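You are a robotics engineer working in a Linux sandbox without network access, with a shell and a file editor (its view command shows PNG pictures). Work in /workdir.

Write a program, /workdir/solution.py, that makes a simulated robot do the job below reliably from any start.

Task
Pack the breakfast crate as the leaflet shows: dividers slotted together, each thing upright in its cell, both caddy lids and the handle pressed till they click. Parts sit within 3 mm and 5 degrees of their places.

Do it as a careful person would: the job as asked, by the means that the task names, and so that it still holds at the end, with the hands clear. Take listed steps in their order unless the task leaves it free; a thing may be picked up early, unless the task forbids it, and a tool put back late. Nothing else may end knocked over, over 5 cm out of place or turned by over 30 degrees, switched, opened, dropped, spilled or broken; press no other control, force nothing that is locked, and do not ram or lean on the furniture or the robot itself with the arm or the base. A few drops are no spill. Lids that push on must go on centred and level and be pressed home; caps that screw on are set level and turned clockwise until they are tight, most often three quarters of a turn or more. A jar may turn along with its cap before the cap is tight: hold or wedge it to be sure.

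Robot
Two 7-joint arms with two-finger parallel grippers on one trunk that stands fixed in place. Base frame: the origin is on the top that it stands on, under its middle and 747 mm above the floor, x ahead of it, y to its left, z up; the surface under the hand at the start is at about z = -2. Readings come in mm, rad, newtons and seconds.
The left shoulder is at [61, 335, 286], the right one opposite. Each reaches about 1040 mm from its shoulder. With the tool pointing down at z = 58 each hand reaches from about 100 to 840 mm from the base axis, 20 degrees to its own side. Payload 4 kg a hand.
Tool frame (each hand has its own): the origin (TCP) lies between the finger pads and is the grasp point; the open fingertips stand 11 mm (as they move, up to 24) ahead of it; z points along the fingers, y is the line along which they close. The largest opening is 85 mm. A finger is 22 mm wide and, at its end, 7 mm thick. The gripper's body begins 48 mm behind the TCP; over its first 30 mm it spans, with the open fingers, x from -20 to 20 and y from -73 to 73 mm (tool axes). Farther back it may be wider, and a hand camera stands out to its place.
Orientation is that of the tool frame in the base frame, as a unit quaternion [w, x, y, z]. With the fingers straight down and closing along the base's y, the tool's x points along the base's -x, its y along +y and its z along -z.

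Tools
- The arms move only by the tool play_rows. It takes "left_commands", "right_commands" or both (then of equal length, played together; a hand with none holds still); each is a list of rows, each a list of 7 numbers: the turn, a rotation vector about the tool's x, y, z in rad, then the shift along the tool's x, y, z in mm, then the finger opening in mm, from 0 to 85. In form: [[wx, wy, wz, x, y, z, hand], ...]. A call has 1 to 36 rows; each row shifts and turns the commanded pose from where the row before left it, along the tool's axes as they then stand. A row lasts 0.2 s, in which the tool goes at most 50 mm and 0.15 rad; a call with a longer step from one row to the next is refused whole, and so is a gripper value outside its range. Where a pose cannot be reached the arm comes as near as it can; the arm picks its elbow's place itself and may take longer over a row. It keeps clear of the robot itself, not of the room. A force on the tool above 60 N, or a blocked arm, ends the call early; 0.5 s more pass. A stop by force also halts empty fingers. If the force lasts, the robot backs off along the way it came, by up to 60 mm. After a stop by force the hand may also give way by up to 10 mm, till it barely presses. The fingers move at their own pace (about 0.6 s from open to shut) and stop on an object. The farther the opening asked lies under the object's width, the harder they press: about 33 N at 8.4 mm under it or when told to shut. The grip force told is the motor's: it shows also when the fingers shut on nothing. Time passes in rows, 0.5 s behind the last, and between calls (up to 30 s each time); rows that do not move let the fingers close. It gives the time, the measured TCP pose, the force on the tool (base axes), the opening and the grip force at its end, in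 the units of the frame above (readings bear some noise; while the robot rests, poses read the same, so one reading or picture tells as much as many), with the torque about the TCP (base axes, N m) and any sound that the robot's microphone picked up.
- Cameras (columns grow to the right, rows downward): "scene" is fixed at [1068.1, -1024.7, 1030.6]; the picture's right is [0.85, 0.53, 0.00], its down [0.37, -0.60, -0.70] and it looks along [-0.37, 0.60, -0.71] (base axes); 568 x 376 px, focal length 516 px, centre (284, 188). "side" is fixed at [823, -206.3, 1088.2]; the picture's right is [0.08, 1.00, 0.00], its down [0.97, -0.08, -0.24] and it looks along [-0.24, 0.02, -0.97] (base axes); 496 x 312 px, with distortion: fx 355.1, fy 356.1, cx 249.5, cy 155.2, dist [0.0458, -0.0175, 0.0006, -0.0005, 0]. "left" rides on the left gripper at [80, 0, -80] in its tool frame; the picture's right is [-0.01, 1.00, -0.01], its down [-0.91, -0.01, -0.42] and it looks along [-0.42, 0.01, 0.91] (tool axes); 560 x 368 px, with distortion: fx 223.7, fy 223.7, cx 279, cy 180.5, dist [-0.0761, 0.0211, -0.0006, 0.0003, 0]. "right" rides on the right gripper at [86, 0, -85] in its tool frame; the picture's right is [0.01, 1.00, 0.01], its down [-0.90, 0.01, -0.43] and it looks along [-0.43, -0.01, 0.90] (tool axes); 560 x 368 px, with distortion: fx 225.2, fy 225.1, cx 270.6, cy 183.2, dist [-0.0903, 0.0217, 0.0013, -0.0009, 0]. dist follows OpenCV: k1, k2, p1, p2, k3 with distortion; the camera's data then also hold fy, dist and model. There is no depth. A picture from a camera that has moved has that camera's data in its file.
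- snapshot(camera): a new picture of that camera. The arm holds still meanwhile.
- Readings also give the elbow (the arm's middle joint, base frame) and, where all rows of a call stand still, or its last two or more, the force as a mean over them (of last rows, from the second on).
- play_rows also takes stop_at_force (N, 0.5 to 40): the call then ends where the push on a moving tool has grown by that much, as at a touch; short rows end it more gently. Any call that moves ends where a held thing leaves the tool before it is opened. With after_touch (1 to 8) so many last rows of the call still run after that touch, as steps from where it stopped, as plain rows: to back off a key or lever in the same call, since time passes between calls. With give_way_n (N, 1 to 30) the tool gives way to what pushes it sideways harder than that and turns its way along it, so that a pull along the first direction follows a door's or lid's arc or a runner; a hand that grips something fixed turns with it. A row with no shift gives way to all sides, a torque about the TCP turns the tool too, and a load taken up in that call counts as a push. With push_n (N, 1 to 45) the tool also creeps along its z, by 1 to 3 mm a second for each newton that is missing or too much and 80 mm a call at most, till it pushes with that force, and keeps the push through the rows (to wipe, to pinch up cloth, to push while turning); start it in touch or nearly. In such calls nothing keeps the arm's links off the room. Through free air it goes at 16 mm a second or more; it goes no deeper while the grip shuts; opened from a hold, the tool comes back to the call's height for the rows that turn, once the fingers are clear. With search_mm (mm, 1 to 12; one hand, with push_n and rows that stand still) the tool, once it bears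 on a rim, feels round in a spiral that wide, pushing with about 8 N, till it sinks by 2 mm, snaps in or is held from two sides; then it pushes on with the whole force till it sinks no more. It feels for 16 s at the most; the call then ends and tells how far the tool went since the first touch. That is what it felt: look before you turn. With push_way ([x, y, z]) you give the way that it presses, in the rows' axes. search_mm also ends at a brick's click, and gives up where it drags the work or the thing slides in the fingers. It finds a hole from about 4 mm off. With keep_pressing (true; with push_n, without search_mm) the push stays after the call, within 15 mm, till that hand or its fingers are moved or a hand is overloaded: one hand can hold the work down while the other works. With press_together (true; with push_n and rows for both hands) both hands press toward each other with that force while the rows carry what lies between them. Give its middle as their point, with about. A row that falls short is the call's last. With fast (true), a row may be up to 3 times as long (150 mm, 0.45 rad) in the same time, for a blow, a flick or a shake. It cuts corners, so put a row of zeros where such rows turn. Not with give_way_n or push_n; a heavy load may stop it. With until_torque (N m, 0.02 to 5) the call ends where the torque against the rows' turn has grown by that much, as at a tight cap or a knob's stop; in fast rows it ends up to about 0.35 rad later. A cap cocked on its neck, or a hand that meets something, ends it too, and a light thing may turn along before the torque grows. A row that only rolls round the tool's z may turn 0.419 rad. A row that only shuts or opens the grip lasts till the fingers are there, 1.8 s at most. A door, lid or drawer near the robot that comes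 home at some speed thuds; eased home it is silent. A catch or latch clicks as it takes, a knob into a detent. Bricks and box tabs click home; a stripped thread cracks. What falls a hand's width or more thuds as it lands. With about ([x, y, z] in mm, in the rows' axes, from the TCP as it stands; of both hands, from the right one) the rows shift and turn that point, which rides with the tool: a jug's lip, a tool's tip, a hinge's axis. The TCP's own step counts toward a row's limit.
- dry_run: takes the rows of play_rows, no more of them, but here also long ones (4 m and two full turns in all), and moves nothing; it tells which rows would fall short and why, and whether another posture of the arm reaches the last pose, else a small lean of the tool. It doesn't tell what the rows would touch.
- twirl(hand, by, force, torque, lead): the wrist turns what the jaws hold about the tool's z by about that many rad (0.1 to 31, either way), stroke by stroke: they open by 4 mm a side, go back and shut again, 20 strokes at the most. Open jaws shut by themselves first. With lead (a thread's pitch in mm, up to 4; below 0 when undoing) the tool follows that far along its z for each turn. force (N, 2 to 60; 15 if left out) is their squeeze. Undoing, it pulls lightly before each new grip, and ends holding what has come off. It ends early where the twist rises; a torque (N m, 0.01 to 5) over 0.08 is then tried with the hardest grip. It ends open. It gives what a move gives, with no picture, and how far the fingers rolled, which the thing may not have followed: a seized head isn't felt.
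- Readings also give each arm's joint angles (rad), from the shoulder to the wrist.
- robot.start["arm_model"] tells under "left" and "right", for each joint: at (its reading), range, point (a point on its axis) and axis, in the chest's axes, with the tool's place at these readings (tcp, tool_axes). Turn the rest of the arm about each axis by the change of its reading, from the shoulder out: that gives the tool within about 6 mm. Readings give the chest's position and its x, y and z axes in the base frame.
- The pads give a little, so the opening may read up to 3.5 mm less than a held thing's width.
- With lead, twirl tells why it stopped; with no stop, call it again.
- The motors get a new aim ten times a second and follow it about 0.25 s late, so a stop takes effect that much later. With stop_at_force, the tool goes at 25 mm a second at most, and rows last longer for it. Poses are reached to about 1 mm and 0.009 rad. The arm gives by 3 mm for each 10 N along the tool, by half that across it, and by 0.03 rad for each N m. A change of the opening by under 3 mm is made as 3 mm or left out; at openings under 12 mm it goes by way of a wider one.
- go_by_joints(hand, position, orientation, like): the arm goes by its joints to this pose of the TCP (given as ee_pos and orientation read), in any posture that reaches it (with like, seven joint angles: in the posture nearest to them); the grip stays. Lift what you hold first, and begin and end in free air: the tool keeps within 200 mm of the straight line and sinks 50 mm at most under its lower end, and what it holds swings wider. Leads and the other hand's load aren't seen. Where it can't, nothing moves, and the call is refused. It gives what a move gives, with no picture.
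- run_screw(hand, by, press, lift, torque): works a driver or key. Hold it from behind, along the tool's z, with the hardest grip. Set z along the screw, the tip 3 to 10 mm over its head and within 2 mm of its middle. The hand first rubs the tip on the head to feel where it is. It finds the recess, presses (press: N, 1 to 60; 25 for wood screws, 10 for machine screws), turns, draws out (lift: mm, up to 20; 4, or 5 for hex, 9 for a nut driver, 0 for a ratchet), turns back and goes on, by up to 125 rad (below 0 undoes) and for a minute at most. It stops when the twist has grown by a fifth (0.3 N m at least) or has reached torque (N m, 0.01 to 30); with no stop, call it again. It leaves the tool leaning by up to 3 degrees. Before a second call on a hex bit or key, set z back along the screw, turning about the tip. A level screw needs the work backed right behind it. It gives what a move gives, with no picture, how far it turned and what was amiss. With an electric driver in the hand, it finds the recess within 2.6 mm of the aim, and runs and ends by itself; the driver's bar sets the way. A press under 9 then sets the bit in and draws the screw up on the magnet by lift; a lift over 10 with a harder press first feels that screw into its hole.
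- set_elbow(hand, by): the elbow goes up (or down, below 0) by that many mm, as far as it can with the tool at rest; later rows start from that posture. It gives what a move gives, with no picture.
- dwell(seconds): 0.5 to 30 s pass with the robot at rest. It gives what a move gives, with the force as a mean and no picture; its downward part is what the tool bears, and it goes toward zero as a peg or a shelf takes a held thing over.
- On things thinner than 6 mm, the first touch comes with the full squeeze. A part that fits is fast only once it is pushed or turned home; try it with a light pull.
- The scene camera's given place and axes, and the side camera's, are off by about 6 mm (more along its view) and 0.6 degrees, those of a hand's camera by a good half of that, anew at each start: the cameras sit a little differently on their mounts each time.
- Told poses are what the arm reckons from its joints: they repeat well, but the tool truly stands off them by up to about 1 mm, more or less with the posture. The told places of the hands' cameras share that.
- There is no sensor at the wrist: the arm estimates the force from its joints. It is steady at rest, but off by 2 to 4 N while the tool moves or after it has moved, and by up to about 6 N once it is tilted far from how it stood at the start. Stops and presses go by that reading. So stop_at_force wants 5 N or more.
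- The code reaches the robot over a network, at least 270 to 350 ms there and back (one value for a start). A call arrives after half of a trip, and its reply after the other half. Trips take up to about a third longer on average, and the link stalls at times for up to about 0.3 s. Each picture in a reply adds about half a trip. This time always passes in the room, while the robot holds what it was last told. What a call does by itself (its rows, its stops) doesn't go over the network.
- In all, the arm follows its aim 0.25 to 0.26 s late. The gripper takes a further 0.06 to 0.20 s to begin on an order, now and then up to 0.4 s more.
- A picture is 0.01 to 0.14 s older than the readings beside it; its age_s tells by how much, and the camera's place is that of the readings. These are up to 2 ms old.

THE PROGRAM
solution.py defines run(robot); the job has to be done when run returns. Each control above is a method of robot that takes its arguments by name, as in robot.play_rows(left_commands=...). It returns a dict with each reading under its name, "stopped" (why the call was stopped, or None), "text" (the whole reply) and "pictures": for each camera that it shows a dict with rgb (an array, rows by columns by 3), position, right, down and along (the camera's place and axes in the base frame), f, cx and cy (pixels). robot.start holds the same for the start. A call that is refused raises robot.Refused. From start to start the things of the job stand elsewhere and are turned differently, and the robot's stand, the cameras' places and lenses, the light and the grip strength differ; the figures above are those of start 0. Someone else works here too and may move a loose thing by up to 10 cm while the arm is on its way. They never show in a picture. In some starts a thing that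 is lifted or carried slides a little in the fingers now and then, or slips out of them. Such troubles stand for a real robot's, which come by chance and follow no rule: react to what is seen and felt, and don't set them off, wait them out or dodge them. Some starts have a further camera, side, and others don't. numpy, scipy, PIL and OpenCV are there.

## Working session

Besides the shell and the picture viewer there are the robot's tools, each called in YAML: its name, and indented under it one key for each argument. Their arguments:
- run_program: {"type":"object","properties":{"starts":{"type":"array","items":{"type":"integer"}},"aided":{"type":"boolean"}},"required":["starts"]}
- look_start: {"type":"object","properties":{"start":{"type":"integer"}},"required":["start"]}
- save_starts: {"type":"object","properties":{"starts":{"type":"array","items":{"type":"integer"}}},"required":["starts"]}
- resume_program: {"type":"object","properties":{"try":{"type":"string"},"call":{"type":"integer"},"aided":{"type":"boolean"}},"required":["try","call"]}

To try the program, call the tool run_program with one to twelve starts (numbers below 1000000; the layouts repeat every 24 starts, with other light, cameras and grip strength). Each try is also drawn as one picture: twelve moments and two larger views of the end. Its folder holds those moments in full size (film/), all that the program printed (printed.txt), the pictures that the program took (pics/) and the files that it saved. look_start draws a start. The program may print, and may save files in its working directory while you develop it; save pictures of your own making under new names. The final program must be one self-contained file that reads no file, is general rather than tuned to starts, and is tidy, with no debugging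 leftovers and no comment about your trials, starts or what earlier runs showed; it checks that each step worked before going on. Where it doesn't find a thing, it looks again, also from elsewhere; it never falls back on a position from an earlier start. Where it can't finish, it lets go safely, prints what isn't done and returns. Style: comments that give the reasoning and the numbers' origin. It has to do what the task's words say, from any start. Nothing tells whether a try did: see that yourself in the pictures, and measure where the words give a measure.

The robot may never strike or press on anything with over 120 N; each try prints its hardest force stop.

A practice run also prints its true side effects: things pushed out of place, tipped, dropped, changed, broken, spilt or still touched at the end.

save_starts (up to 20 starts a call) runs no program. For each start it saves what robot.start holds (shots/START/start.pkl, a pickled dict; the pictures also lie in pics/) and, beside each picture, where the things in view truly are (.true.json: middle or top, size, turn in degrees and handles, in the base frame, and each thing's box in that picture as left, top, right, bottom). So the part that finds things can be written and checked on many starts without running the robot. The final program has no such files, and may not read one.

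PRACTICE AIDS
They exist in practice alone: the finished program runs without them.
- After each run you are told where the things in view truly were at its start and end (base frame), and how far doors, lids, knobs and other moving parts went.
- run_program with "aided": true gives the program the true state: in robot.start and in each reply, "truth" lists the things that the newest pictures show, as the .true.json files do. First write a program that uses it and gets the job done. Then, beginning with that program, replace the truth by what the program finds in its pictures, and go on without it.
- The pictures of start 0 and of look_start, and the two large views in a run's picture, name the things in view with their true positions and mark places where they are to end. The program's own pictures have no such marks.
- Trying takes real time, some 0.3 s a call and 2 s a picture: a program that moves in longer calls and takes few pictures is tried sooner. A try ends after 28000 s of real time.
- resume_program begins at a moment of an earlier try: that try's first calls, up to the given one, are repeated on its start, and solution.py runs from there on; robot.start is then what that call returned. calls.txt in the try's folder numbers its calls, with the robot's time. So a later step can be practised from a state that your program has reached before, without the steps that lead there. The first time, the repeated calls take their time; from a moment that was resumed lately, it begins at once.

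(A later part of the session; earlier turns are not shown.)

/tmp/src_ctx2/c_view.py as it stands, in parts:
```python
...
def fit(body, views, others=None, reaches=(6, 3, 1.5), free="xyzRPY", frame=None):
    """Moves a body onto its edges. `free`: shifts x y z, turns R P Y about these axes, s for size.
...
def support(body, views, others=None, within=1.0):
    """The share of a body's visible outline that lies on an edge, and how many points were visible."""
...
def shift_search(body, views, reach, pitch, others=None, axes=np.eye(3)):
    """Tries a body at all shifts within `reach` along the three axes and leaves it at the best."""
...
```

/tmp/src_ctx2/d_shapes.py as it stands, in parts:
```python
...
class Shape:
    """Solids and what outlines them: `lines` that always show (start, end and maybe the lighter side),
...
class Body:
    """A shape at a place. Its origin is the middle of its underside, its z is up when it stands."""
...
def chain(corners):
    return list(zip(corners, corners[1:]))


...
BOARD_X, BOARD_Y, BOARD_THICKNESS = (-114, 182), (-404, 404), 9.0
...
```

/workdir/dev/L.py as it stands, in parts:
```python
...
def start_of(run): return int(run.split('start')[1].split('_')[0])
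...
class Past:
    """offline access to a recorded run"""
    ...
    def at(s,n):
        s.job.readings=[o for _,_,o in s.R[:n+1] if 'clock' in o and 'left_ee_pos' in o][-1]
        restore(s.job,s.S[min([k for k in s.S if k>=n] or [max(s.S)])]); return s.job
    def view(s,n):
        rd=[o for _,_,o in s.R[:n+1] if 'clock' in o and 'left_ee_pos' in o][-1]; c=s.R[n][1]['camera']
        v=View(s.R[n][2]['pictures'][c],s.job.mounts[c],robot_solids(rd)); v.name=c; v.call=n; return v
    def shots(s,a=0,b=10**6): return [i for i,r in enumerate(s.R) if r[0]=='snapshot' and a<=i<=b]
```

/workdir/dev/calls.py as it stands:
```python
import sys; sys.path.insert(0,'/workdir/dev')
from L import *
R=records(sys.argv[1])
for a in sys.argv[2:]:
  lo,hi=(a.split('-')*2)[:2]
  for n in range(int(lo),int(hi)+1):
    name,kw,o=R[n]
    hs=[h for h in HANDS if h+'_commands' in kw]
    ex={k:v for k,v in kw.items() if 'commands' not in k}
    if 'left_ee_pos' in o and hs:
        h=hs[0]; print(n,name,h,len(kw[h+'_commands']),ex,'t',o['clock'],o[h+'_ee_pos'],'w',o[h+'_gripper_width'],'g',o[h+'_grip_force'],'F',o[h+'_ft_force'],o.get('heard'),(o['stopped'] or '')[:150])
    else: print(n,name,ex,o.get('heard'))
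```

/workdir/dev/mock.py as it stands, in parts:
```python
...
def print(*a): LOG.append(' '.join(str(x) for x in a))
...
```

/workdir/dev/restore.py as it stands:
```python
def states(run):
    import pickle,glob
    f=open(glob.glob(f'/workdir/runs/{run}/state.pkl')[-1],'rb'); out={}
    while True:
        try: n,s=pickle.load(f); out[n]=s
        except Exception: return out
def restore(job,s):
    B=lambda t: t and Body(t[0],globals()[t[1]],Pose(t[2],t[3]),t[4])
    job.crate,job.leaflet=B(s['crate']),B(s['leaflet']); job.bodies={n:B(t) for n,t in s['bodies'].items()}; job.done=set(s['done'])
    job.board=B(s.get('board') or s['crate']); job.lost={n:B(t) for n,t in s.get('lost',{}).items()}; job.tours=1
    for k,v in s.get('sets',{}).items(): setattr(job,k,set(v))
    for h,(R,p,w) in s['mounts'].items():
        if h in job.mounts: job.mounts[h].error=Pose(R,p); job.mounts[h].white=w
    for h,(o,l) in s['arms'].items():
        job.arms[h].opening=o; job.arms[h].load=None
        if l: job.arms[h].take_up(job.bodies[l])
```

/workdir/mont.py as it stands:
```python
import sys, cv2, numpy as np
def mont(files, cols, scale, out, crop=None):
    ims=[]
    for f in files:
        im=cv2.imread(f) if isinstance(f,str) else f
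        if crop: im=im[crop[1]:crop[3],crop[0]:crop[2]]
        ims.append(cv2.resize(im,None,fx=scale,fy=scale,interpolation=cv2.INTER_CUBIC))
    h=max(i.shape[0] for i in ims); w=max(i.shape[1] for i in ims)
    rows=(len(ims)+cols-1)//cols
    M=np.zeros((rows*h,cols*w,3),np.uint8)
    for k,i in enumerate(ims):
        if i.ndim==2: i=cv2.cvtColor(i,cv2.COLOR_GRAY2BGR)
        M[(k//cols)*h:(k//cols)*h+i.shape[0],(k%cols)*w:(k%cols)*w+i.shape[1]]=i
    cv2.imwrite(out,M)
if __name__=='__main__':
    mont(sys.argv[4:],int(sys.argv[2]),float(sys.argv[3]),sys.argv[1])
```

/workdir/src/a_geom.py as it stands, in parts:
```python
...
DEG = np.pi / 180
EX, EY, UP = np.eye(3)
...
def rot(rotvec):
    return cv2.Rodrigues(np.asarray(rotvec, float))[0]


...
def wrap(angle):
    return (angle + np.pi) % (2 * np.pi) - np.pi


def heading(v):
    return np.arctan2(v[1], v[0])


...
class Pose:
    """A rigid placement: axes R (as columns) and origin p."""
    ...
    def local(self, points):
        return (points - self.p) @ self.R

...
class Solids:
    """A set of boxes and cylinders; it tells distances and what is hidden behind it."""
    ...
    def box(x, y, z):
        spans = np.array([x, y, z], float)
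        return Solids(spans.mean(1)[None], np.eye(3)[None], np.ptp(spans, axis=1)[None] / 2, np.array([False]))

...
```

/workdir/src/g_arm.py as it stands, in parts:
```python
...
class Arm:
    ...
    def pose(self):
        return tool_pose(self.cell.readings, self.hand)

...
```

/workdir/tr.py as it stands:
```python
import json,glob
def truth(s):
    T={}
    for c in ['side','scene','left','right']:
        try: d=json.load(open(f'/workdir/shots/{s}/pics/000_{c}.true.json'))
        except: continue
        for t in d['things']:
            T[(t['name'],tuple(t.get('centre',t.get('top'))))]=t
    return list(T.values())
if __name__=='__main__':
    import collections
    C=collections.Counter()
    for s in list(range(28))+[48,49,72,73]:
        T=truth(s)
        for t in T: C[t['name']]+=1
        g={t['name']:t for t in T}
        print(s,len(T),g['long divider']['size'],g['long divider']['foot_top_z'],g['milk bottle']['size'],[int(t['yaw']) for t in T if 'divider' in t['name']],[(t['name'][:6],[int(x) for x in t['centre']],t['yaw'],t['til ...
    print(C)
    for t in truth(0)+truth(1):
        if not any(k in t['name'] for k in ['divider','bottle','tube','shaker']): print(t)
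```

View /workdir/v/a.png

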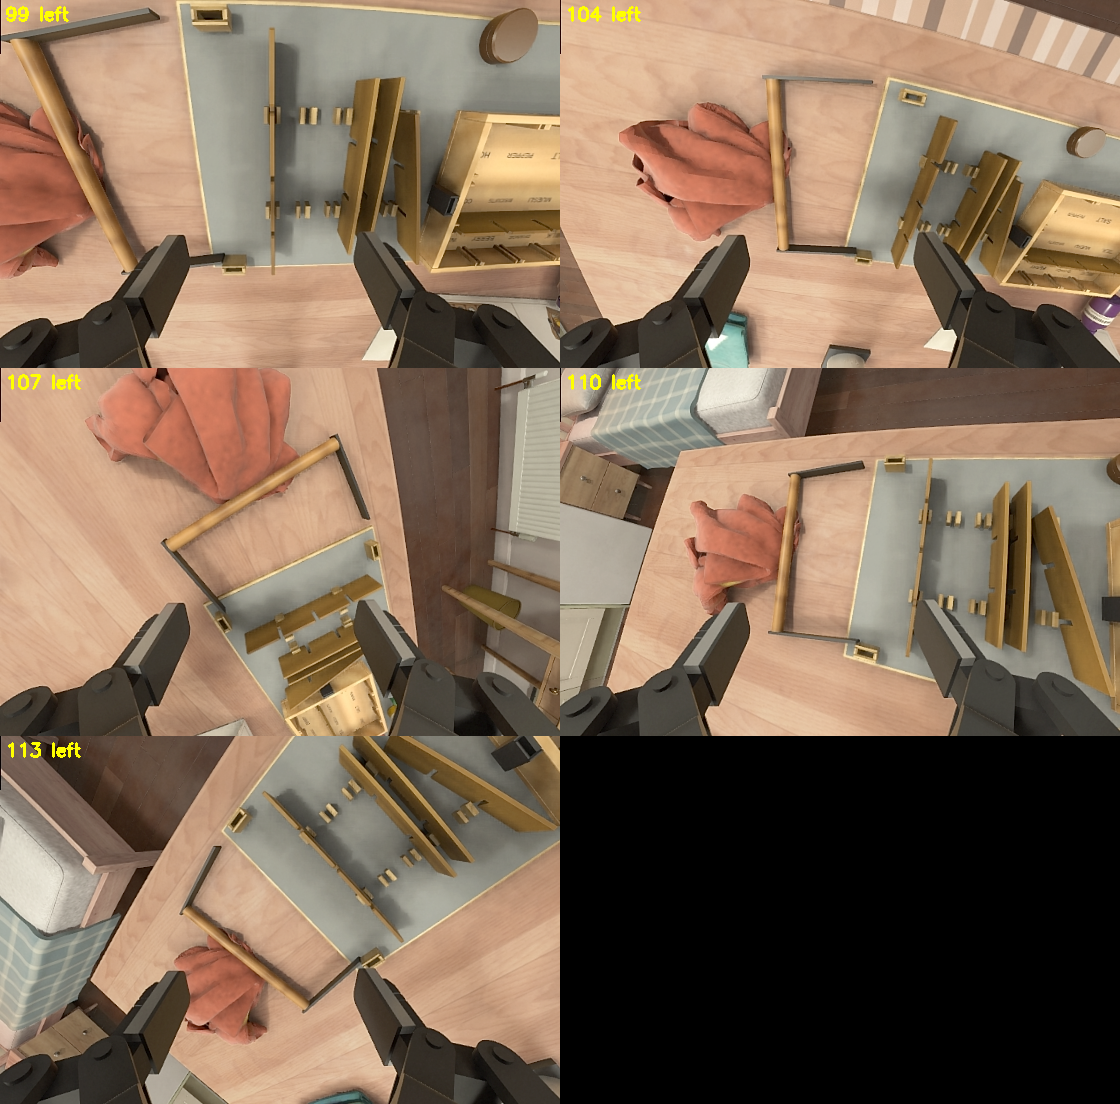

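```bash
cd /workdir; grep -h "pick .*divider\|pick handle\|merit\|CRATE" runs/01[34]*/log.txt | cut -c1-130 | awk '/handle|merit|CRATE/ || $9<6 {print}' | head -90; cat src/b_hand.py
```

```text
103   merit -99 {'handle': 98.5, 'short divider 2': 0, 'short divider 3': 0}
103   pick handle left -0.5 room 40.0 45 [  0.   0. 132.] [489. 498. 144.] [-0. -0. -1.]
482   merit -8.1 {'honey': 0.0, 'jam': 3.3}
567 CRATE [507.92531187 113.51366463   9.24754016] 5.723983819891126 1.019693683248766
58   pick long divider 1 left -3.9 room 4.5 16 [-5.  0. 44.] [740. 272.  46.] [ 0.15 -0.14 -0.98]
83   merit -99 {'handle': 94.8, 'short divider 1': 0, 'short divider 2': 0, 'short divider 3': 0}
83   pick handle left -4.2 room 40.0 45 [-10.   0. 128.] [792. 336. 131.] [ 0.3  -0.27 -0.91]
146   pick short divider 3 left -3.3 room 3.1 8 [ 0.  0. 44.] [677. 208.  45.] [ 0. -0. -1.]
514   merit -5.2 {}
807 CRATE [531.47026743  75.79858839   1.00706652] -40.96009703301292 0.9841559061794656
60   merit -6.2 {'handle': 5.8, 'short divider 1': 0.0, 'short divider 2': 0.0, 'short divider 3': 0.0}
60   pick handle left -0.4 room 40.0 45 [  0.   0. 126.] [450. 435. 128.] [ 0.  0. -1.]
439   merit -6.2 {}
710   pick handle left -0.4 room 40.0 45 [  0.   0. 126.] [411. 495. 120.] [-0.  0. -1.]
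749 CRATE [489.32475096  81.12372831   0.58996269] 14.607877530533727 0.9740053499586382
96   merit -99 {'handle': 98.4, 'short divider 1': 0, 'short divider 2': 0, 'short divider 3': 0}
96   pick handle left -0.6 room 40.0 45 [  0.   0. 130.] [639. 330. 138.] [-0.  0. -1.]
192 CRATE [526.16678949 -24.52482343   6.92355205] -9.608333499090053 1.0037098088602159
60   pick long divider 1 left -3.9 room 1.7 16 [30.  0. 44.] [600. 152.  51.] [-0.  0. -1.]
85   merit -99 {'handle': 98.1, 'short divider 1': 0, 'short divider 2': 0, 'short divider 3': 0}
85   pick handle left -0.9 room 40.0 45 [  0.   0. 130.] [571. 235. 137.] [-0.  0. -1.]
470   merit -5.7 {}
555 CRATE [ 489.14798873 -120.29278477    7.51666905] -10.147879103676878 1.0001319292640058
60   merit -71.0 {'handle': 66.9, 'short divider 1': 0.0, 'short divider 2': 0.0, 'short divider 3': 0.0}
60   pick handle left -0.4 room 40.0 45 [  0.   0. 128.] [526. 351. 130.] [-0. -0. -1.]
73   pick long divider 2 left -4.1 room 1.3 8 [ 0.  0. 44.] [529. 302.  43.] [ 0.01  0.   -1.  ]
598   pick handle left -0.4 room 40.0 45 [  0.   0. 128.] [518. 411. 121.] [ 0.  0. -1.]
741 CRATE [518.69996185 -16.20923067   2.08805419] 4.389335524034411 0.985531544999263
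62   merit -7.4 {'handle': 1.4, 'short divider 1': 0.0, 'short divider 2': 0.0, 'short divider 3': 0.0}
62   pick long divider 1 left -7.4 room 2.0 11 [29.  0. 62.] [628. 221.  66.] [ 0. -0. -1.]
87   merit -13.7 {'handle': 13.2, 'short divider 1': 0.0, 'short divider 2': 0.0, 'short divider 3': 0.0}
87   pick handle left -0.5 room 40.0 45 [  0.   0. 126.] [596. 299. 131.] [-0. -0. -1.]
566   pick handle left -0.5 room 40.0 45 [  0.   0. 126.] [624. 366. 122.] [-0.  0. -1.]
604 CRATE [508.85548501 -38.824649     3.32260082] -11.565699675188963 0.9742333368185415
118   merit -99 {'handle': 98.5, 'short divider 1': 0, 'short divider 2': 0, 'short divider 3': 0}
118   pick handle left -0.5 room 40.0 45 [  0.   0. 132.] [464. 501. 135.] [-0. -0. -1.]
315   merit -8.4 {'jam': 0.0, 'tea': 5.2, 'coffee lid': 0.0}
811 CRATE [497.8837388  126.32334765   1.36944627] 13.129755870771534 1.0197971133235169
86   merit -99 {'handle': 98.4, 'short divider 1': 0, 'short divider 2': 0, 'short divider 3': 0}
86   pick handle left -0.6 room 40.0 45 [  0.   0. 130.] [639. 330. 138.] [-0.  0. -1.]
105   merit -99 {'short divider 1': 0, 'short divider 2': 0, 'short divider 3': 0, 'handle': 98.4}
105   pick handle left -0.6 room 40.0 45 [  0.   0. 130.] [638. 329. 138.] [-0.  0. -1.]
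454   merit -7.6 {'jam': 0.0}
649   pick handle left -0.5 room 40.0 45 [  0.   0. 130.] [629. 398. 129.] [-0. -0. -1.]
722 CRATE [530.33213254 -31.24060253   6.64044945] -9.514565275260448 1.0036789945584368
82   merit -99 {'handle': 98.6, 'short divider 1': 0, 'short divider 2': 0, 'short divider 3': 0}
82   pick handle left -0.4 room 40.0 45 [  0.   0. 125.] [526. 402. 126.] [ 0.  0. -1.]
163   pick short divider 3 left -4.0 room 1.4 8 [ 0.  0. 43.] [550. 253.  42.] [ 0.  0. -1.]
716   merit -99 {}
716   merit -99 {}
716   merit -99 {}
716   merit -99 {}
716   merit -99 {}
716   merit -99 {}
734 CRATE [534.10871814  39.39567602  -0.58596882] 3.4890225662033907 0.9659086410566419
96   merit -99 {'handle': 98.6, 'short divider 1': 0, 'short divider 2': 0, 'short divider 3': 0}
96   pick handle left -0.4 room 40.0 45 [  0.   0. 129.] [560. 343. 132.] [ 0. -0. -1.]
113   merit -75.6 {'short divider 1': 0.0, 'short divider 2': 0.0, 'short divider 3': 0.0, 'handle': 75.2}
113   pick handle left -0.4 room 40.0 45 [  0.   0. 129.] [561. 343. 133.] [-0.  0. -1.]
660   pick handle left -0.5 room 40.0 45 [  0.   0. 129.] [550. 409. 124.] [-0.  0. -1.]
713 CRATE [474.90319561 -16.0323254    2.49798403] -6.842269147412727 0.9951316585728219
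109   merit -99 {'handle': 98.4, 'short divider 1': 0, 'short divider 2': 0, 'short divider 3': 0}
109   pick handle left -0.6 room 40.0 45 [  0.   0. 131.] [433. 526. 133.] [ 0.03  0.   -1.  ]
697   pick handle left -0.6 room 40.0 45 [  0.   0. 131.] [448. 583. 129.] [ 0.  0. -1.]
752 CRATE [479.24271798 143.28970185   4.65835101] 7.848983720660732 1.0101154564071975
60   pick long divider 1 left -3.5 room 2.9 8 [ 0.  0. 44.] [551. 272.  48.] [-0.  0. -1.]
82   merit -99 {'handle': 98.6, 'short divider 1': 0, 'short divider 2': 0, 'short divider 3': 0}
82   pick handle left -0.4 room 40.0 45 [  0.   0. 128.] [548. 374. 134.] [-0. -0. -1.]
569   pick handle left -0.5 room 40.0 45 [  0.   0. 128.] [559. 427. 125.] [ 0. -0. -1.]
622 CRATE [512.78111043   0.4799148    4.23743489] -2.4338975040466986 0.9872206494891212
58   merit -99 {'handle': 94.5, 'short divider 1': 0, 'short divider 2': 0, 'short divider 3': 0}
58   pick handle left -4.2 room 40.0 45 [-10.   0. 134.] [791. 304. 139.] [ 0.3  -0.28 -0.91]
71   pick long divider 1 left -4.5 room 5.5 8 [-5.  0. 46.] [747. 258.  51.] [ 0.16 -0.14 -0.98]
455   merit -7.0 {'pepper': 0.9, 'honey': 0.0}
545   merit -5.5 {}
731   pick handle left -4.2 room 40.0 45 [-10.   0. 134.] [764. 415. 131.] [ 0.3  -0.28 -0.91]
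752   pick handle left -4.2 room 40.0 45 [-10.   0. 134.] [765. 411. 130.] [ 0.3  -0.28 -0.91]
808 CRATE [514.64983081  38.54100677   3.74697805] -43.39660813647063 1.0312757024019419
84   merit -99 {'handle': 98.5, 'short divider 1': 0, 'short divider 2': 0, 'short divider 3': 0}
84   pick handle left -0.5 room 40.0 45 [  0.   0. 131.] [541. 410. 135.] [-0.  0. -1.]
618   pick handle left -0.6 room 40.0 45 [  0.   0. 131.] [533. 474. 126.] [-0.01  0.   -1.  ]
669 CRATE [461.91447547  41.44229336   3.05058314] -6.322407898303494 1.0117094950366858
80   merit -99 {'handle': 98.6, 'short divider 1': 0, 'short divider 2': 0, 'short divider 3': 0}
80   pick handle left -0.4 room 40.0 45 [  0.   0. 127.] [502. 405. 133.] [-0.01 -0.   -1.  ]
144   pick short divider 2 left -2.8 room 4.4 8 [ 0.  0. 43.] [523. 280.  49.] [-0. -0. -1.]
626   pick handle left -0.4 room 40.0 45 [  0.   0. 127.] [490. 463. 125.] [ 0.01  0.   -1.  ]
679 CRATE [516.47724917  38.08047162   5.27846952] 7.494774561996574 0.979021954645881
# ----------------------------------------------------------------------------------------------
# The hand's shape, in the tool frame. Finger and palm are from the robot's description; linkage,
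# camera and wrist were measured in pictures that one hand took of the other.
# ----------------------------------------------------------------------------------------------

def tip_reach(opening):
    """How far the fingertips stand ahead of the TCP: they swing on 57.5 mm links, 11 (open) to 24 mm."""
    return np.sqrt(57.5 ** 2 - (opening / 2 - 5.5) ** 2) - 33


def hand_solids(opening):
    w, tip = opening / 2, tip_reach(opening)
    parts = [Solids.box((-20, 20), (-22, 22), (-75, -48)),
             Solids.box((-22, 22), (-44, 44), (-102, -68)),
             Solids.rod((0, 0, -100), (0, 0, -200), 39),
             Solids.box((37, 72), (-5, 5), (-127, -100)),
             Solids.box((66, 107), (-15, 15), (-119, -80)),
             Solids.box((30, 84), (-47, 47), (-174, -136))]
    for side in (-1, 1):
        parts += [Solids.box((-11, 11), (side * w, side * (w + 7.5)), (tip - 38, tip)),
                  Solids.box((-8, 8), (side * w, side * (w + 12.5)), (tip - 40, tip - 6)),
                  Solids.box((-14, 14), (side * (w + 2), side * (w + 17)), (tip - 52, tip - 37)),
                  Solids.box((-14, 14), (side * (w + 2), side * (w + 31)), (tip - 58, tip - 43))]
        for width, (y0, z0), (y1, z1) in ((19.5, (13, -77), (w + 7.5, tip - 45)),
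                                          (14, (57 + w / 8, -62 - w * 0.6), (w + 25.5, tip - 51))):
            a, b = vec(0, side * y0, z0), vec(0, side * y1, z1)
            link = Solids.box((-width, width), (-6, 6), (-5, norm(b - a) + 4))
            parts.append(link.placed(Pose(turn_onto(UP, unit(b - a)), a)))
    return Solids.join(parts)


# The arm as shoulder, elbow and wrist; lengths and joint ranges are those of the robot's arm model.
SHOULDER = {"left": vec(61, 335, 286), "right": vec(61, -335, 286)}
UPPER_ARM, FOREARM, WRIST_TO_TCP = 421, 314, 310
HANDS = tuple(SHOULDER)


PATCH = 16


@functools.cache
def hand_cloud(opening):
    """Points on the hand, and how far each is to stay off things: the farther from the tips, the more.

    For speed they are sorted into patches: also given are the patches' middles, and each point's patch.
    """
    solids = hand_solids(opening)
    fingers = solids.centre[:, 2] > tip_reach(opening) - 30
    points = np.vstack([solids.only(fingers).surface(3.5), solids.only(~fingers).surface(12)])
    margins = np.r_[np.clip((-points[:, 2] - 10) / 15, 0, 6), 50, 55, 70, 80]
    points = np.vstack([points, [(0, 0, -z) for z in np.linspace(220, WRIST_TO_TCP, 4)]])
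    middles = best_apart(points, 1 + margins, PATCH, len(points), 0)
    return points, margins, middles, norm(points[:, None] - points[middles]).argmin(1)


def clearance(poses, opening, obstacles, cargo=()):
    """The least room that the hand, and points that it carries, have at these poses; 40 mm at the most."""
    points, margins, middles, patch = hand_cloud(round(opening))
    room = 40.0
    for pose in poses:
        near = obstacles.near(pose((20, 0, -120)), 320)
        rough = near.distances(pose(points[middles])) - margins[middles]
        room = rough.min(initial=room)
        close = rough < room + PATCH
        if close.any():
            some = close.any(0)[patch]
            room = (near.only(close.any(1)).distance(pose(points[some])) - margins[some]).min(initial=room)
        if len(cargo):
            room = near.near(pose(cargo[::20]), room + 60).distance(pose(cargo)).min(initial=room)
    return room


def tool_pose(readings, hand):
    w, x, y, z = readings[hand + "_orientation"]
    return Pose(Rotation.from_quat([x, y, z, w]).as_matrix(), readings[hand + "_ee_pos"])


def arm_solids(hand, tool, elbow, opening):
    shoulder, wrist = SHOULDER[hand], tool((0, 0, -WRIST_TO_TCP))
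    return Solids.join([hand_solids(np.clip(opening, 0, 85)).placed(tool),
                        Solids.rod(tool((0, 0, -200)), tool((0, 0, -WRIST_TO_TCP - 45)), 55),
                        Solids.rod(wrist, elbow, 55), Solids.rod(elbow, shoulder, 60),
                        Solids.rod(shoulder * (1, 1, 0), shoulder + 50 * UP, 55)])


def robot_solids(readings, hands=HANDS):
    return Solids.join(arm_solids(hand, tool_pose(readings, hand), vec(*readings[hand + "_elbow"]),
                                  readings[hand + "_gripper_width"]) for hand in hands)
```

```bash
cd /workdir; cat dev/mock.py dev/see.py dev/L.py dev/ed.py; sed -n 1,204p src/a_geom.py | grep -n "def \|class " 
```

```text
from L import *
import builtins
LOG=[]
def print(*a): LOG.append(' '.join(str(x) for x in a))
import L; L.print=print
class Mock:
    class Refused(Exception): pass
    def __init__(s,P):
        s.start=P.start; s.rd=dict(P.at(999).readings); s.n=0; s.rows=0
    def dry_run(s,**k):
        for r in k.values():
            if len(r)>36: LOG.append('   # too many dry rows'); raise s.Refused()
        return {'text':'every row is in reach'}
    def play_rows(s,**k):
        s.rd=rd=dict(s.rd); s.n+=1
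        for h in HANDS:
            rd[h+'_joint angles']=[0]*7
            if h+'_commands' not in k: continue
            p=tool_pose(rd,h); R=k[h+'_commands']; assert len(R)<=36
            for r in R:
                assert norm(r[:3])<=.15 and norm(r[3:6])<=50,r
                p=p*Pose(rot(r[:3]),r[3:6])
            rd['clock']+=.2*len(R)+1
            rd[h+'_ee_pos']=p.p; rd[h+'_orientation']=np.roll(Rotation.from_matrix(p.R).as_quat(),1); rd[h+'_elbow']=posture(h,p)[0]
            rd[h+'_gripper_width']=r[6] or s.w.get(h,0)
        rd['stopped']=None; return rd
    w={}
class J(Job):
    def snapshot(s,c): return None
    def review(s): return []
    def confirm(s,b,v): pass
    def look_at_crate(s,arm): 
        e=arm.other.pose*arm.other.camera; LOG.append(f'    eye {s.crate.pose.local(e.p).round()} {abs(unit((e.p-arm.pose.p)*(1,1,0))@arm.pose.y):.2f}'); return []
    def measure_load(s,a,v): pass
    def measure_packed(s,n,v): s.bodies[n].pose=s.place_of(n); return 0
    def close_on(s,arm,b,g): s.robot.w[arm.hand]=g.width; Job.close_on(s,arm,b,g)
    def press(s,n): s.clicked.add(n); Job.press(s,n)
Arm.touch_down=lambda s,p: s.go([p],5)
def old_state(run):
    cf=f'/workdir/runs/{run}/state.pkl'
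    if os.path.exists(cf): return
    crate,H,V,M=prep(run); R=records(run)
    class X: start=R[0][2]
    j=Job(X); j.mounts=M; j.crate=crate; j.board=crate.at(crate.pose); j.leaflet=find_leaflet(crate,H); set_white(j.leaflet,H[:8]); set_white(j.leaflet,H[8:])
    j.find(set(PLACES)-set(ROUND),H[:8],crate.point(20,300,0),260); j.find(ROUND,H[8:]+H[:1],crate.point(-20,-220,0),470)
    s=open('rec.py').read(); exec(s[s.index('def _state'):s.index('_sf=')],globals()); pickle.dump((999,_state(j)),open(cf,'wb'))
if __name__=='__main__':
  for pat in sys.argv[2:]:
    for run in sorted(glob.glob('/workdir/runs/'+pat)):
        run=os.path.basename(run); old_state(run); P=Past(run); m=Mock(P); j=J(m); j.readings=m.rd; restore(j,P.S[max(P.S)]); LOG[:]=[]; t=time.time(); m.play_rows()
        j.readings=m.rd
        try: j.pack()
        finally:
            builtins.print('==',run,'calls',m.n,'clock',round(m.rd['clock']),'cpu',round(time.time()-t),'undone',[n for n in PLACES if n not in j.done])
            import re
            O=[l[:170] for l in LOG if sys.argv[1]=='all' or re.search(r': |#|merit',l) or ('meet' in l and float(l.split()[1])<-13) or (' pick ' in l and float(re.search(r'(left|right) (\S+)',l)[2])<-5)]
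            if sys.argv[1]!='all': O=list(dict.fromkeys(O))[:10]
            builtins.print('   noway',sum('no way' in l for l in LOG),'meets',sum('meet' in l for l in LOG),'setdown',sum('set down' in l for l in LOG))
            for l in O: builtins.print(l)
# usage: see.py run names scale cols n1 n2 ... (names: comma list, 'all' or '-'; 'z' suffix on scale crops round the first name)
from L import *
P=Past(sys.argv[1]); ims=[]; zoom=sys.argv[3].endswith('z'); sc=float(sys.argv[3].rstrip('z'))
N=[n for a in sys.argv[5:] for n in (P.shots(*map(int,a.split('-'))) if '-' in a else [int(a)])]
for n in N:
    m=n
    while m+1<len(P.R) and P.R[m+1][0]=='snapshot': m+=1
    j=P.at(m); v=P.view(n)
    B=[] if sys.argv[2]=='-' else j.known() if sys.argv[2]=='all' else [j.crate if k=='crate' else j.bodies[k] for k in sys.argv[2].split(',') if k in j.bodies or k=='crate']
    im=overlay(v,B,sc,1.3,lambda b:j.around(b))
    if zoom and B:
        c=np.clip(v.project(B[0].middle)[0]*sc,(300,220),v.size*sc-(300,220)).astype(int); im=im[c[1]-220:c[1]+220,c[0]-300:c[0]+300].copy()
    cv2.putText(im,f'{n} {v.name}',(5,20),0,.6,(0,255,255),2); ims.append(im)
mont(ims,int(sys.argv[4]),1,'/workdir/v/a.png')
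import glob,sys,pickle,json,time,os
sys.path[:0]=['/workdir','/workdir/dev']
for f in sorted(glob.glob('/workdir/src/*.py')): exec(compile(open(f).read(),f,'exec'))
from mont import mont
from tr import truth
np.set_printoptions(precision=2,suppress=True,linewidth=170)
def rectv(v,o,ex,ey,xr,yr,sc,grid=10,gain=1):
    xs=np.arange(xr[0],xr[1],1/sc); ys=np.arange(yr[0],yr[1],1/sc)
    P=np.array(o)+xs[None,:,None]*np.array(ex)+ys[:,None,None]*np.array(ey)
    uv=v.project(P)[0].astype('f')
    im=cv2.remap(v.rgb[...,::-1].copy(),uv[...,0],uv[...,1],cv2.INTER_CUBIC)
    im=(255*(im/255.)**(1/gain)).astype(np.uint8)
    if grid:
        for x in range(int(np.ceil(xr[0]/grid))*grid,xr[1],grid):
            for y in range(int(np.ceil(yr[0]/grid))*grid,yr[1],grid):
                cv2.circle(im,(int((x-xr[0])*sc),int((y-yr[0])*sc)),2 if x%(5*grid)==0 and y%(5*grid)==0 else 1,(0,0,255) if x==0 or y==0 else (0,255,0),-1)
    return im
def overlay(v,bodies,sc=2,gain=1.3,others=None,names=False):
    im=cv2.resize((255*(v.rgb[...,::-1]/255.)**(1/gain)).astype(np.uint8),None,fx=sc,fy=sc,interpolation=cv2.INTER_CUBIC)
    for b in bodies:
        e=Edges(b,v,others(b) if others else None,1.5)
        if not e.count: continue
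        for p,o,s in zip(e.pixels,e.offset,e.strength):
            cv2.circle(im,tuple((((p+.5)*sc-.5)*8).astype(int)),7,(0,255,0) if s>.5 and abs(o)<1.2 else (0,0,255),-1,cv2.LINE_AA,3)
        if names: cv2.putText(im,b.name,tuple((e.pixels.mean(0)*sc).astype(int)),0,.45,(0,255,255),1,cv2.LINE_AA)
    return im
def records(run):
    f=open(glob.glob(f'/workdir/runs/{run}/rec.pkl')[-1],'rb'); out=[]
    while True:
        try: out.append(pickle.load(f))
        except Exception: return out
def load(run):
    R=records(run); rd=R[0][2]; M={c:Mount() for c in rd['pictures']}
    first=[View(p,M[c],robot_solids(rd)) for c,p in rd['pictures'].items()]
    for v,c in zip(first,rd['pictures']): v.name=c
    V=[]
    for i,(n,kw,o) in enumerate(R[1:]):
        if n=='snapshot':
            c=kw['camera']; V.append(View(o['pictures'][c],M[c],robot_solids(rd))); V[-1].name=c; V[-1].rd=rd; V[-1].call=i+1
        elif 'clock' in o: rd=o
    return first,V,M
def prep(run,cache=True):
    first,V,M=load(run); cf=f'/workdir/runs/{run}/cal.pkl'
    if cache and os.path.exists(cf):
        c,E=pickle.load(open(cf,'rb'))
        for h in E: M[h].error=Pose(*E[h])
        return Body('crate',CRATE,Pose(c[0],c[1]),c[2]),[v for v in V if v.name in HANDS][:18],V,M
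    crate=find_crate(first); H=[v for v in V if v.name in HANDS][:18]
    FV=[finger_view([v for v in H if v.name==h],tool_pose(u.rd,h).inverse()*u.told) for h in HANDS for u in [[v for v in H if v.name==h][0]]]
    crate=sharpen_crate(crate,H)
    calibrate(crate,H,FV)
    pickle.dump(((crate.pose.R,crate.pose.p,crate.scale),{h:(M[h].error.R,M[h].error.p) for h in M}),open(cf,'wb'))
    return crate,H,V,M
def surveys(): return sorted([os.path.basename(os.path.dirname(p)) for p in glob.glob('/workdir/runs/00[5-9]*/rec.pkl') if '005_start12' not in p],key=lambda r:int(r.split('start')[1])%24)
SH={'bottle':BOTTLE,'tube':TUBE,'caddy':CADDY,'jar':JAR,'shaker':SHAKER}
def true_bodies(T,crate):
    out=[]
    for t in T:
        c=vec(*t['centre']); k=t['name'].split()[-1]
        if k=='divider':
            sh=LONG if 'long' in t['name'] else SHORT; R=rot(t['yaw']*DEG*UP)
        else:
            sh=SH[k]; a=level((t['yaw']+90)*DEG)
            if a@(c-crate.point(35,-250,0))<0: a=-a
            R=turn_onto(UP,a*np.sin(t['tilt']*DEG)+UP*np.cos(t['tilt']*DEG))
        out.append(Body(t['name'].split()[0],sh,Pose(R,c-R[:,2]*sh.height*crate.scale/2),crate.scale))
    return out
def start_of(run): return int(run.split('start')[1].split('_')[0])
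exec(open('/workdir/dev/restore.py').read())
class Past:
    """offline access to a recorded run"""
    def __init__(s,run):
        s.R=records(run); s.S=states(run); s.start=s.R[0][2]; s.job=Job(s)
    def at(s,n):
        s.job.readings=[o for _,_,o in s.R[:n+1] if 'clock' in o and 'left_ee_pos' in o][-1]
        restore(s.job,s.S[min([k for k in s.S if k>=n] or [max(s.S)])]); return s.job
    def view(s,n):
        rd=[o for _,_,o in s.R[:n+1] if 'clock' in o and 'left_ee_pos' in o][-1]; c=s.R[n][1]['camera']
        v=View(s.R[n][2]['pictures'][c],s.job.mounts[c],robot_solids(rd)); v.name=c; v.call=n; return v
    def shots(s,a=0,b=10**6): return [i for i,r in enumerate(s.R) if r[0]=='snapshot' and a<=i<=b]
def sub(path, old, new):
    s=open(path).read(); assert s.count(old)==1,(path,s.count(old),old); open(path,'w').write(s.replace(old,new))
def between(path, a, b, new):
    s=open(path).read(); i=s.index(a); j=s.index(b,i+1) if b else len(s); open(path,'w').write(s[:i]+new+s[j:])
18:def vec(*values):
22:def norm(v):
27:def unit(v):
31:def cross(a, b):
36:def rot(rotvec):
40:def rotvec(R):
44:def wrap(angle):
48:def heading(v):
52:def level(angle):
56:def angle_between(a, b):
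60:def turn_onto(a, b):
68:def best_apart(points, scores, spacing, most, least):
78:class Pose:
81:    def __init__(self, R=np.eye(3), p=(0, 0, 0)):
84:    def __call__(self, points):
87:    def __mul__(self, other):
90:    def inverse(self):
93:    def local(self, points):
96:    def shifted(self, by):
99:    def turned(self, R, about):
102:    def toward(self, other, share):
105:    def gap(self, other):
110:    def x(self):
114:    def y(self):
118:    def z(self):
122:def backed(pose, distance):
126:class Solids:
129:    def __init__(self, centre, axes, half, is_round):
133:    def box(x, y, z):
138:    def rod(a, b, radius):
144:    def join(sets):
149:    def placed(self, pose, scale=1.0):
152:    def only(self, keep):
155:    def surface(self, pitch):
166:    def _local(self, points):
171:    def distances(self, points):
181:    def distance(self, points):
184:    def near(self, points, reach):
187:    def hides(self, points, eye, grow=0.0):
```

```bash
cd /workdir/dev; cat > t40.py <<'E'
from L import *
def board_shape():
    (x0,x1),(y0,y1)=BOARD_X,BOARD_Y
    return Shape([Solids.box(BOARD_X,BOARD_Y,(-BOARD_THICKNESS,0))],chain([(x0,y0,0),(x1,y0,0),(x1,y1,0),(x0,y1,0),(x0,y0,0)]),pitch=10)
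BOARD=board_shape()
ims=[]
seen=set()
for run in sorted(glob.glob('/workdir/runs/0*/state.pkl')):
    run=run.split('/')[-2]; k=start_of(run)%24
    if k in seen: continue
    P=Past(run); sh=P.shots()[:18]
    if len(sh)<18: continue
    j=P.at(sh[-1]+1)
    if not j.leaflet: continue
    seen.add(k); V=[P.view(n) for n in sh]; t=time.time(); o=j.crate.solids
    tries=[]
    for a in np.arange(-21,22,3)*DEG:
        g=Body('board',BOARD,j.crate.pose*Pose(rot(a*UP)),j.crate.scale)
        tries.append(fit(shift_search(g,V,(40,40,0),4,o),V,o,(8,5,3),'xyY'))
    b=max(tries,key=lambda b:support(b,V,o,2)[0])
    print(run,k,j.crate.pose.local(b.pose.p).round(1),round(wrap(heading(b.pose.x)-heading(j.crate.pose.x))/DEG,1),np.round(support(b,V,o,2),2),round(time.time()-t,1),flush=True)
E
OMP_NUM_THREADS=1 python t40.py
```

```text
005_start0 0 [-0.2 -2.3  0. ] -0.0 [   0.64 1753.  ] 2.0
006_start10 10 [ 0.4 -2.4  0. ] -0.0 [   0.59 1716.  ] 1.8
006_start12 12 [ 0.1 -2.9  0. ] -0.0 [   0.66 1691.  ] 1.8
006_start13 13 [ 0.1 -1.8  0. ] 0.0 [   0.71 1666.  ] 1.9
006_start15 15 [-1.8 -2.7  0. ] 0.4 [   0.51 1559.  ] 1.8
006_start19 19 [-2.1 -2.6  0. ] 0.3 [   0.61 1590.  ] 2.0
006_start7 7 [-0.3 -2.8  0. ] -0.0 [   0.56 1590.  ] 1.9
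009_start2 2 [-2.  -2.9  0. ] 0.2 [   0.59 1664.  ] 2.0
010_start25 1 [ 0.3 -0.2  0. ] -0.0 [   0.58 1836.  ] 1.9
010_start27 3 [ 0.2 -2.1  0. ] 0.0 [   0.67 1945.  ] 2.0
010_start28 4 [-0.1 -0.8  0. ] -0.0 [   0.64 1709.  ] 1.9
010_start29 5 [-2.6 -2.7  0. ] 0.1 [   0.61 1768.  ] 1.9
010_start30 6 [-0.4 -2.5  0. ] 0.0 [   0.54 2023.  ] 3.0
010_start32 8 [-2.5 -3.2  0. ] 0.1 [   0.54 2190.  ] 3.2
010_start33 9 [-1.1 -3.1  0. ] 0.3 [   0.58 1527.  ] 3.0
010_start35 11 [-2.6 -1.8  0. ] -0.0 [   0.61 1604.  ] 2.5
011_start38 14 [-2.8 -3.   0. ] 0.0 [   0.54 1709.  ] 2.5
011_start40 16 [-0.2 -2.   0. ] -0.1 [   0.7 1447. ] 2.4
011_start41 17 [-2.1 -1.7  0. ] 0.2 [   0.64 1685.  ] 2.4
011_start42 18 [ 0.3 -2.4  0. ] 0.1 [   0.63 1662.  ] 2.5
011_start44 20 [ 0. -3.  0.] 0.0 [   0.57 1669.  ] 2.5
011_start45 21 [-2.8 -2.7  0. ] 0.1 [   0.49 1720.  ] 2.2
011_start46 22 [ 0.1 -2.2  0. ] -0.0 [   0.65 1947.  ] 2.2
011_start47 23 [-1.7 -2.3  0. ] -0.6 [   0.55 1738.  ] 2.0
```

```bash
cd /workdir/dev; python calls.py 014_start104 86-99 | cut -c1-220; grep -h -A2 "set down handle" ../runs/01[34]*/log.txt | grep -v "pick\|^--" | cut -c1-100; python see.py 014_start104 "handle" 2 1 85 99
```

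```text
86 play_rows left 1 {} t 152.6 [524.7, 401.8, 186.1] w 45.2 g 0.1 F [0.1, -0.6, 0.3] None 
87 play_rows left 2 {} t 153.8 [525.6, 403.0, 161.7] w 45.2 g 0.0 F [0.8, -0.9, 0.3] None 
88 play_rows left 13 {'stop_at_force': 9} t 157.2 [525.7, 402.9, 125.0] w 45.2 g 0.1 F [1.2, -0.8, 0.7] None 
89 play_rows left 1 {} t 158.6 [525.8, 402.9, 125.2] w 16.3 g 34.9 F [1.2, -0.8, 1.0] None 
90 play_rows left 5 {} t 160.4 [525.5, 401.9, 175.6] w 16.3 g 35.3 F [0.6, -1.3, -1.7] None 
91 dry_run {} None
92 play_rows left 11 {} t 164.0 [534.4, 460.5, 155.1] w 16.3 g 34.6 F [0.5, -1.7, -0.2] None 
93 play_rows left 15 {'stop_at_force': 9} t 167.9 [533.7, 459.1, 119.3] w 16.3 g 34.9 F [1.1, -1.4, 1.3] None stopped in row 15 (left hand): the force on the tool changed by as much as was asked; the commanded pose now l
94 play_rows left 1 {} t 169.4 [533.8, 459.1, 119.3] w 30.4 g 0.2 F [1.2, -1.6, 0.8] None 
95 play_rows left 4 {} t 171.1 [534.4, 458.8, 179.5] w 30.4 g 0.0 F [1.3, -0.8, 0.5] None 
96 play_rows left 1 {} t 172.7 [534.5, 458.8, 179.0] w 85.1 g 0.1 F [1.2, -0.9, 0.7] None 
97 dry_run {} None
98 play_rows left 3 {} t 174.5 [543.1, 354.2, 140.4] w 85.1 g 0.1 F [1.4, -0.4, 0.2] None 
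99 snapshot {'camera': 'left'} None
111   set down handle [-61. 441. 123.]
114       # stopped in row 9 (left hand): touch
114     down [0.3 0.7 2.3] [ 0.2 -1.   0.6]
92   set down handle [-69. 425. 118.]
95     down [ 0.9 -0.1  2.1] [-2.2  0.1  6.1]
68   set down handle [ 29. 421. 117.]
71       # stopped in row 9 (left hand): touch
71     down [0.3 0.2 1.3] [-0.8  0.1  0. ]
104   set down handle [ 30. 433. 121.]
107       # stopped in row 9 (left hand): touch
107     down [ 0.1 -0.6  1.4] [-0.5 -0.3  3.5]
93   set down handle [ 31. 432. 121.]
96       # stopped in row 9 (left hand): touch
96     down [-0.6 -0.   1.3] [-0.2  0.2  2.5]
68   set down handle [ 30. 426. 119.]
71       # stopped in row 9 (left hand): touch
71     down [0.5 0.8 1.4] [ 1.8 -0.8  1.1]
95   set down handle [ 29. 421. 118.]
98       # stopped in row 9 (left hand): touch
98     down [-0.  -0.4  1.4] [-1.6  0.8  0.8]
126   set down handle [ 31. 440. 123.]
129       # stopped in row 9 (left hand): touch
129     down [-0.4  0.3  1.7] [ 0.2 -0.2  1.7]
114   set down handle [ 30. 434. 121.]
117       # stopped in row 15 (left hand): touch
117     down [ 0.2 -0.1  1.1] [ 0.5 -0.1  2.5]
90   set down handle [ 30. 418. 116.]
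93       # stopped in row 15 (left hand): touch
93     down [-0.7 -0.6  3.9] [ 1.1 -1.4  1.3]
121   set down handle [ 29. 430. 120.]
124       # stopped in row 15 (left hand): touch
124     down [-0.2  0.3  1.7] [0.  0.3 1.8]
117   set down handle [ 30. 436. 122.]
120       # stopped in row 15 (left hand): touch
120     down [0.2 0.9 2.3] [-0.2  0.3  2.2]
91   set down handle [ 30. 426. 120.]
94       # stopped in row 15 (left hand): touch
94     down [0.1 0.6 1.9] [-0.6 -0.1 -0.1]
66   set down handle [-72. 446. 125.]
69       # stopped in row 15 (left hand): touch
69     down [ 0.1 -0.9  2.2] [-1.3  1.   0.6]
92   set down handle [ 31. 437. 122.]
95       # stopped in row 15 (left hand): touch
95     down [0.2 0.3 1.1] [-0.3 -1.2  1.5]
88   set down handle [ 30. 423. 118.]
91     down [-0.3 -0.2  1.2] [-0.6 -0.2  4.4]
```

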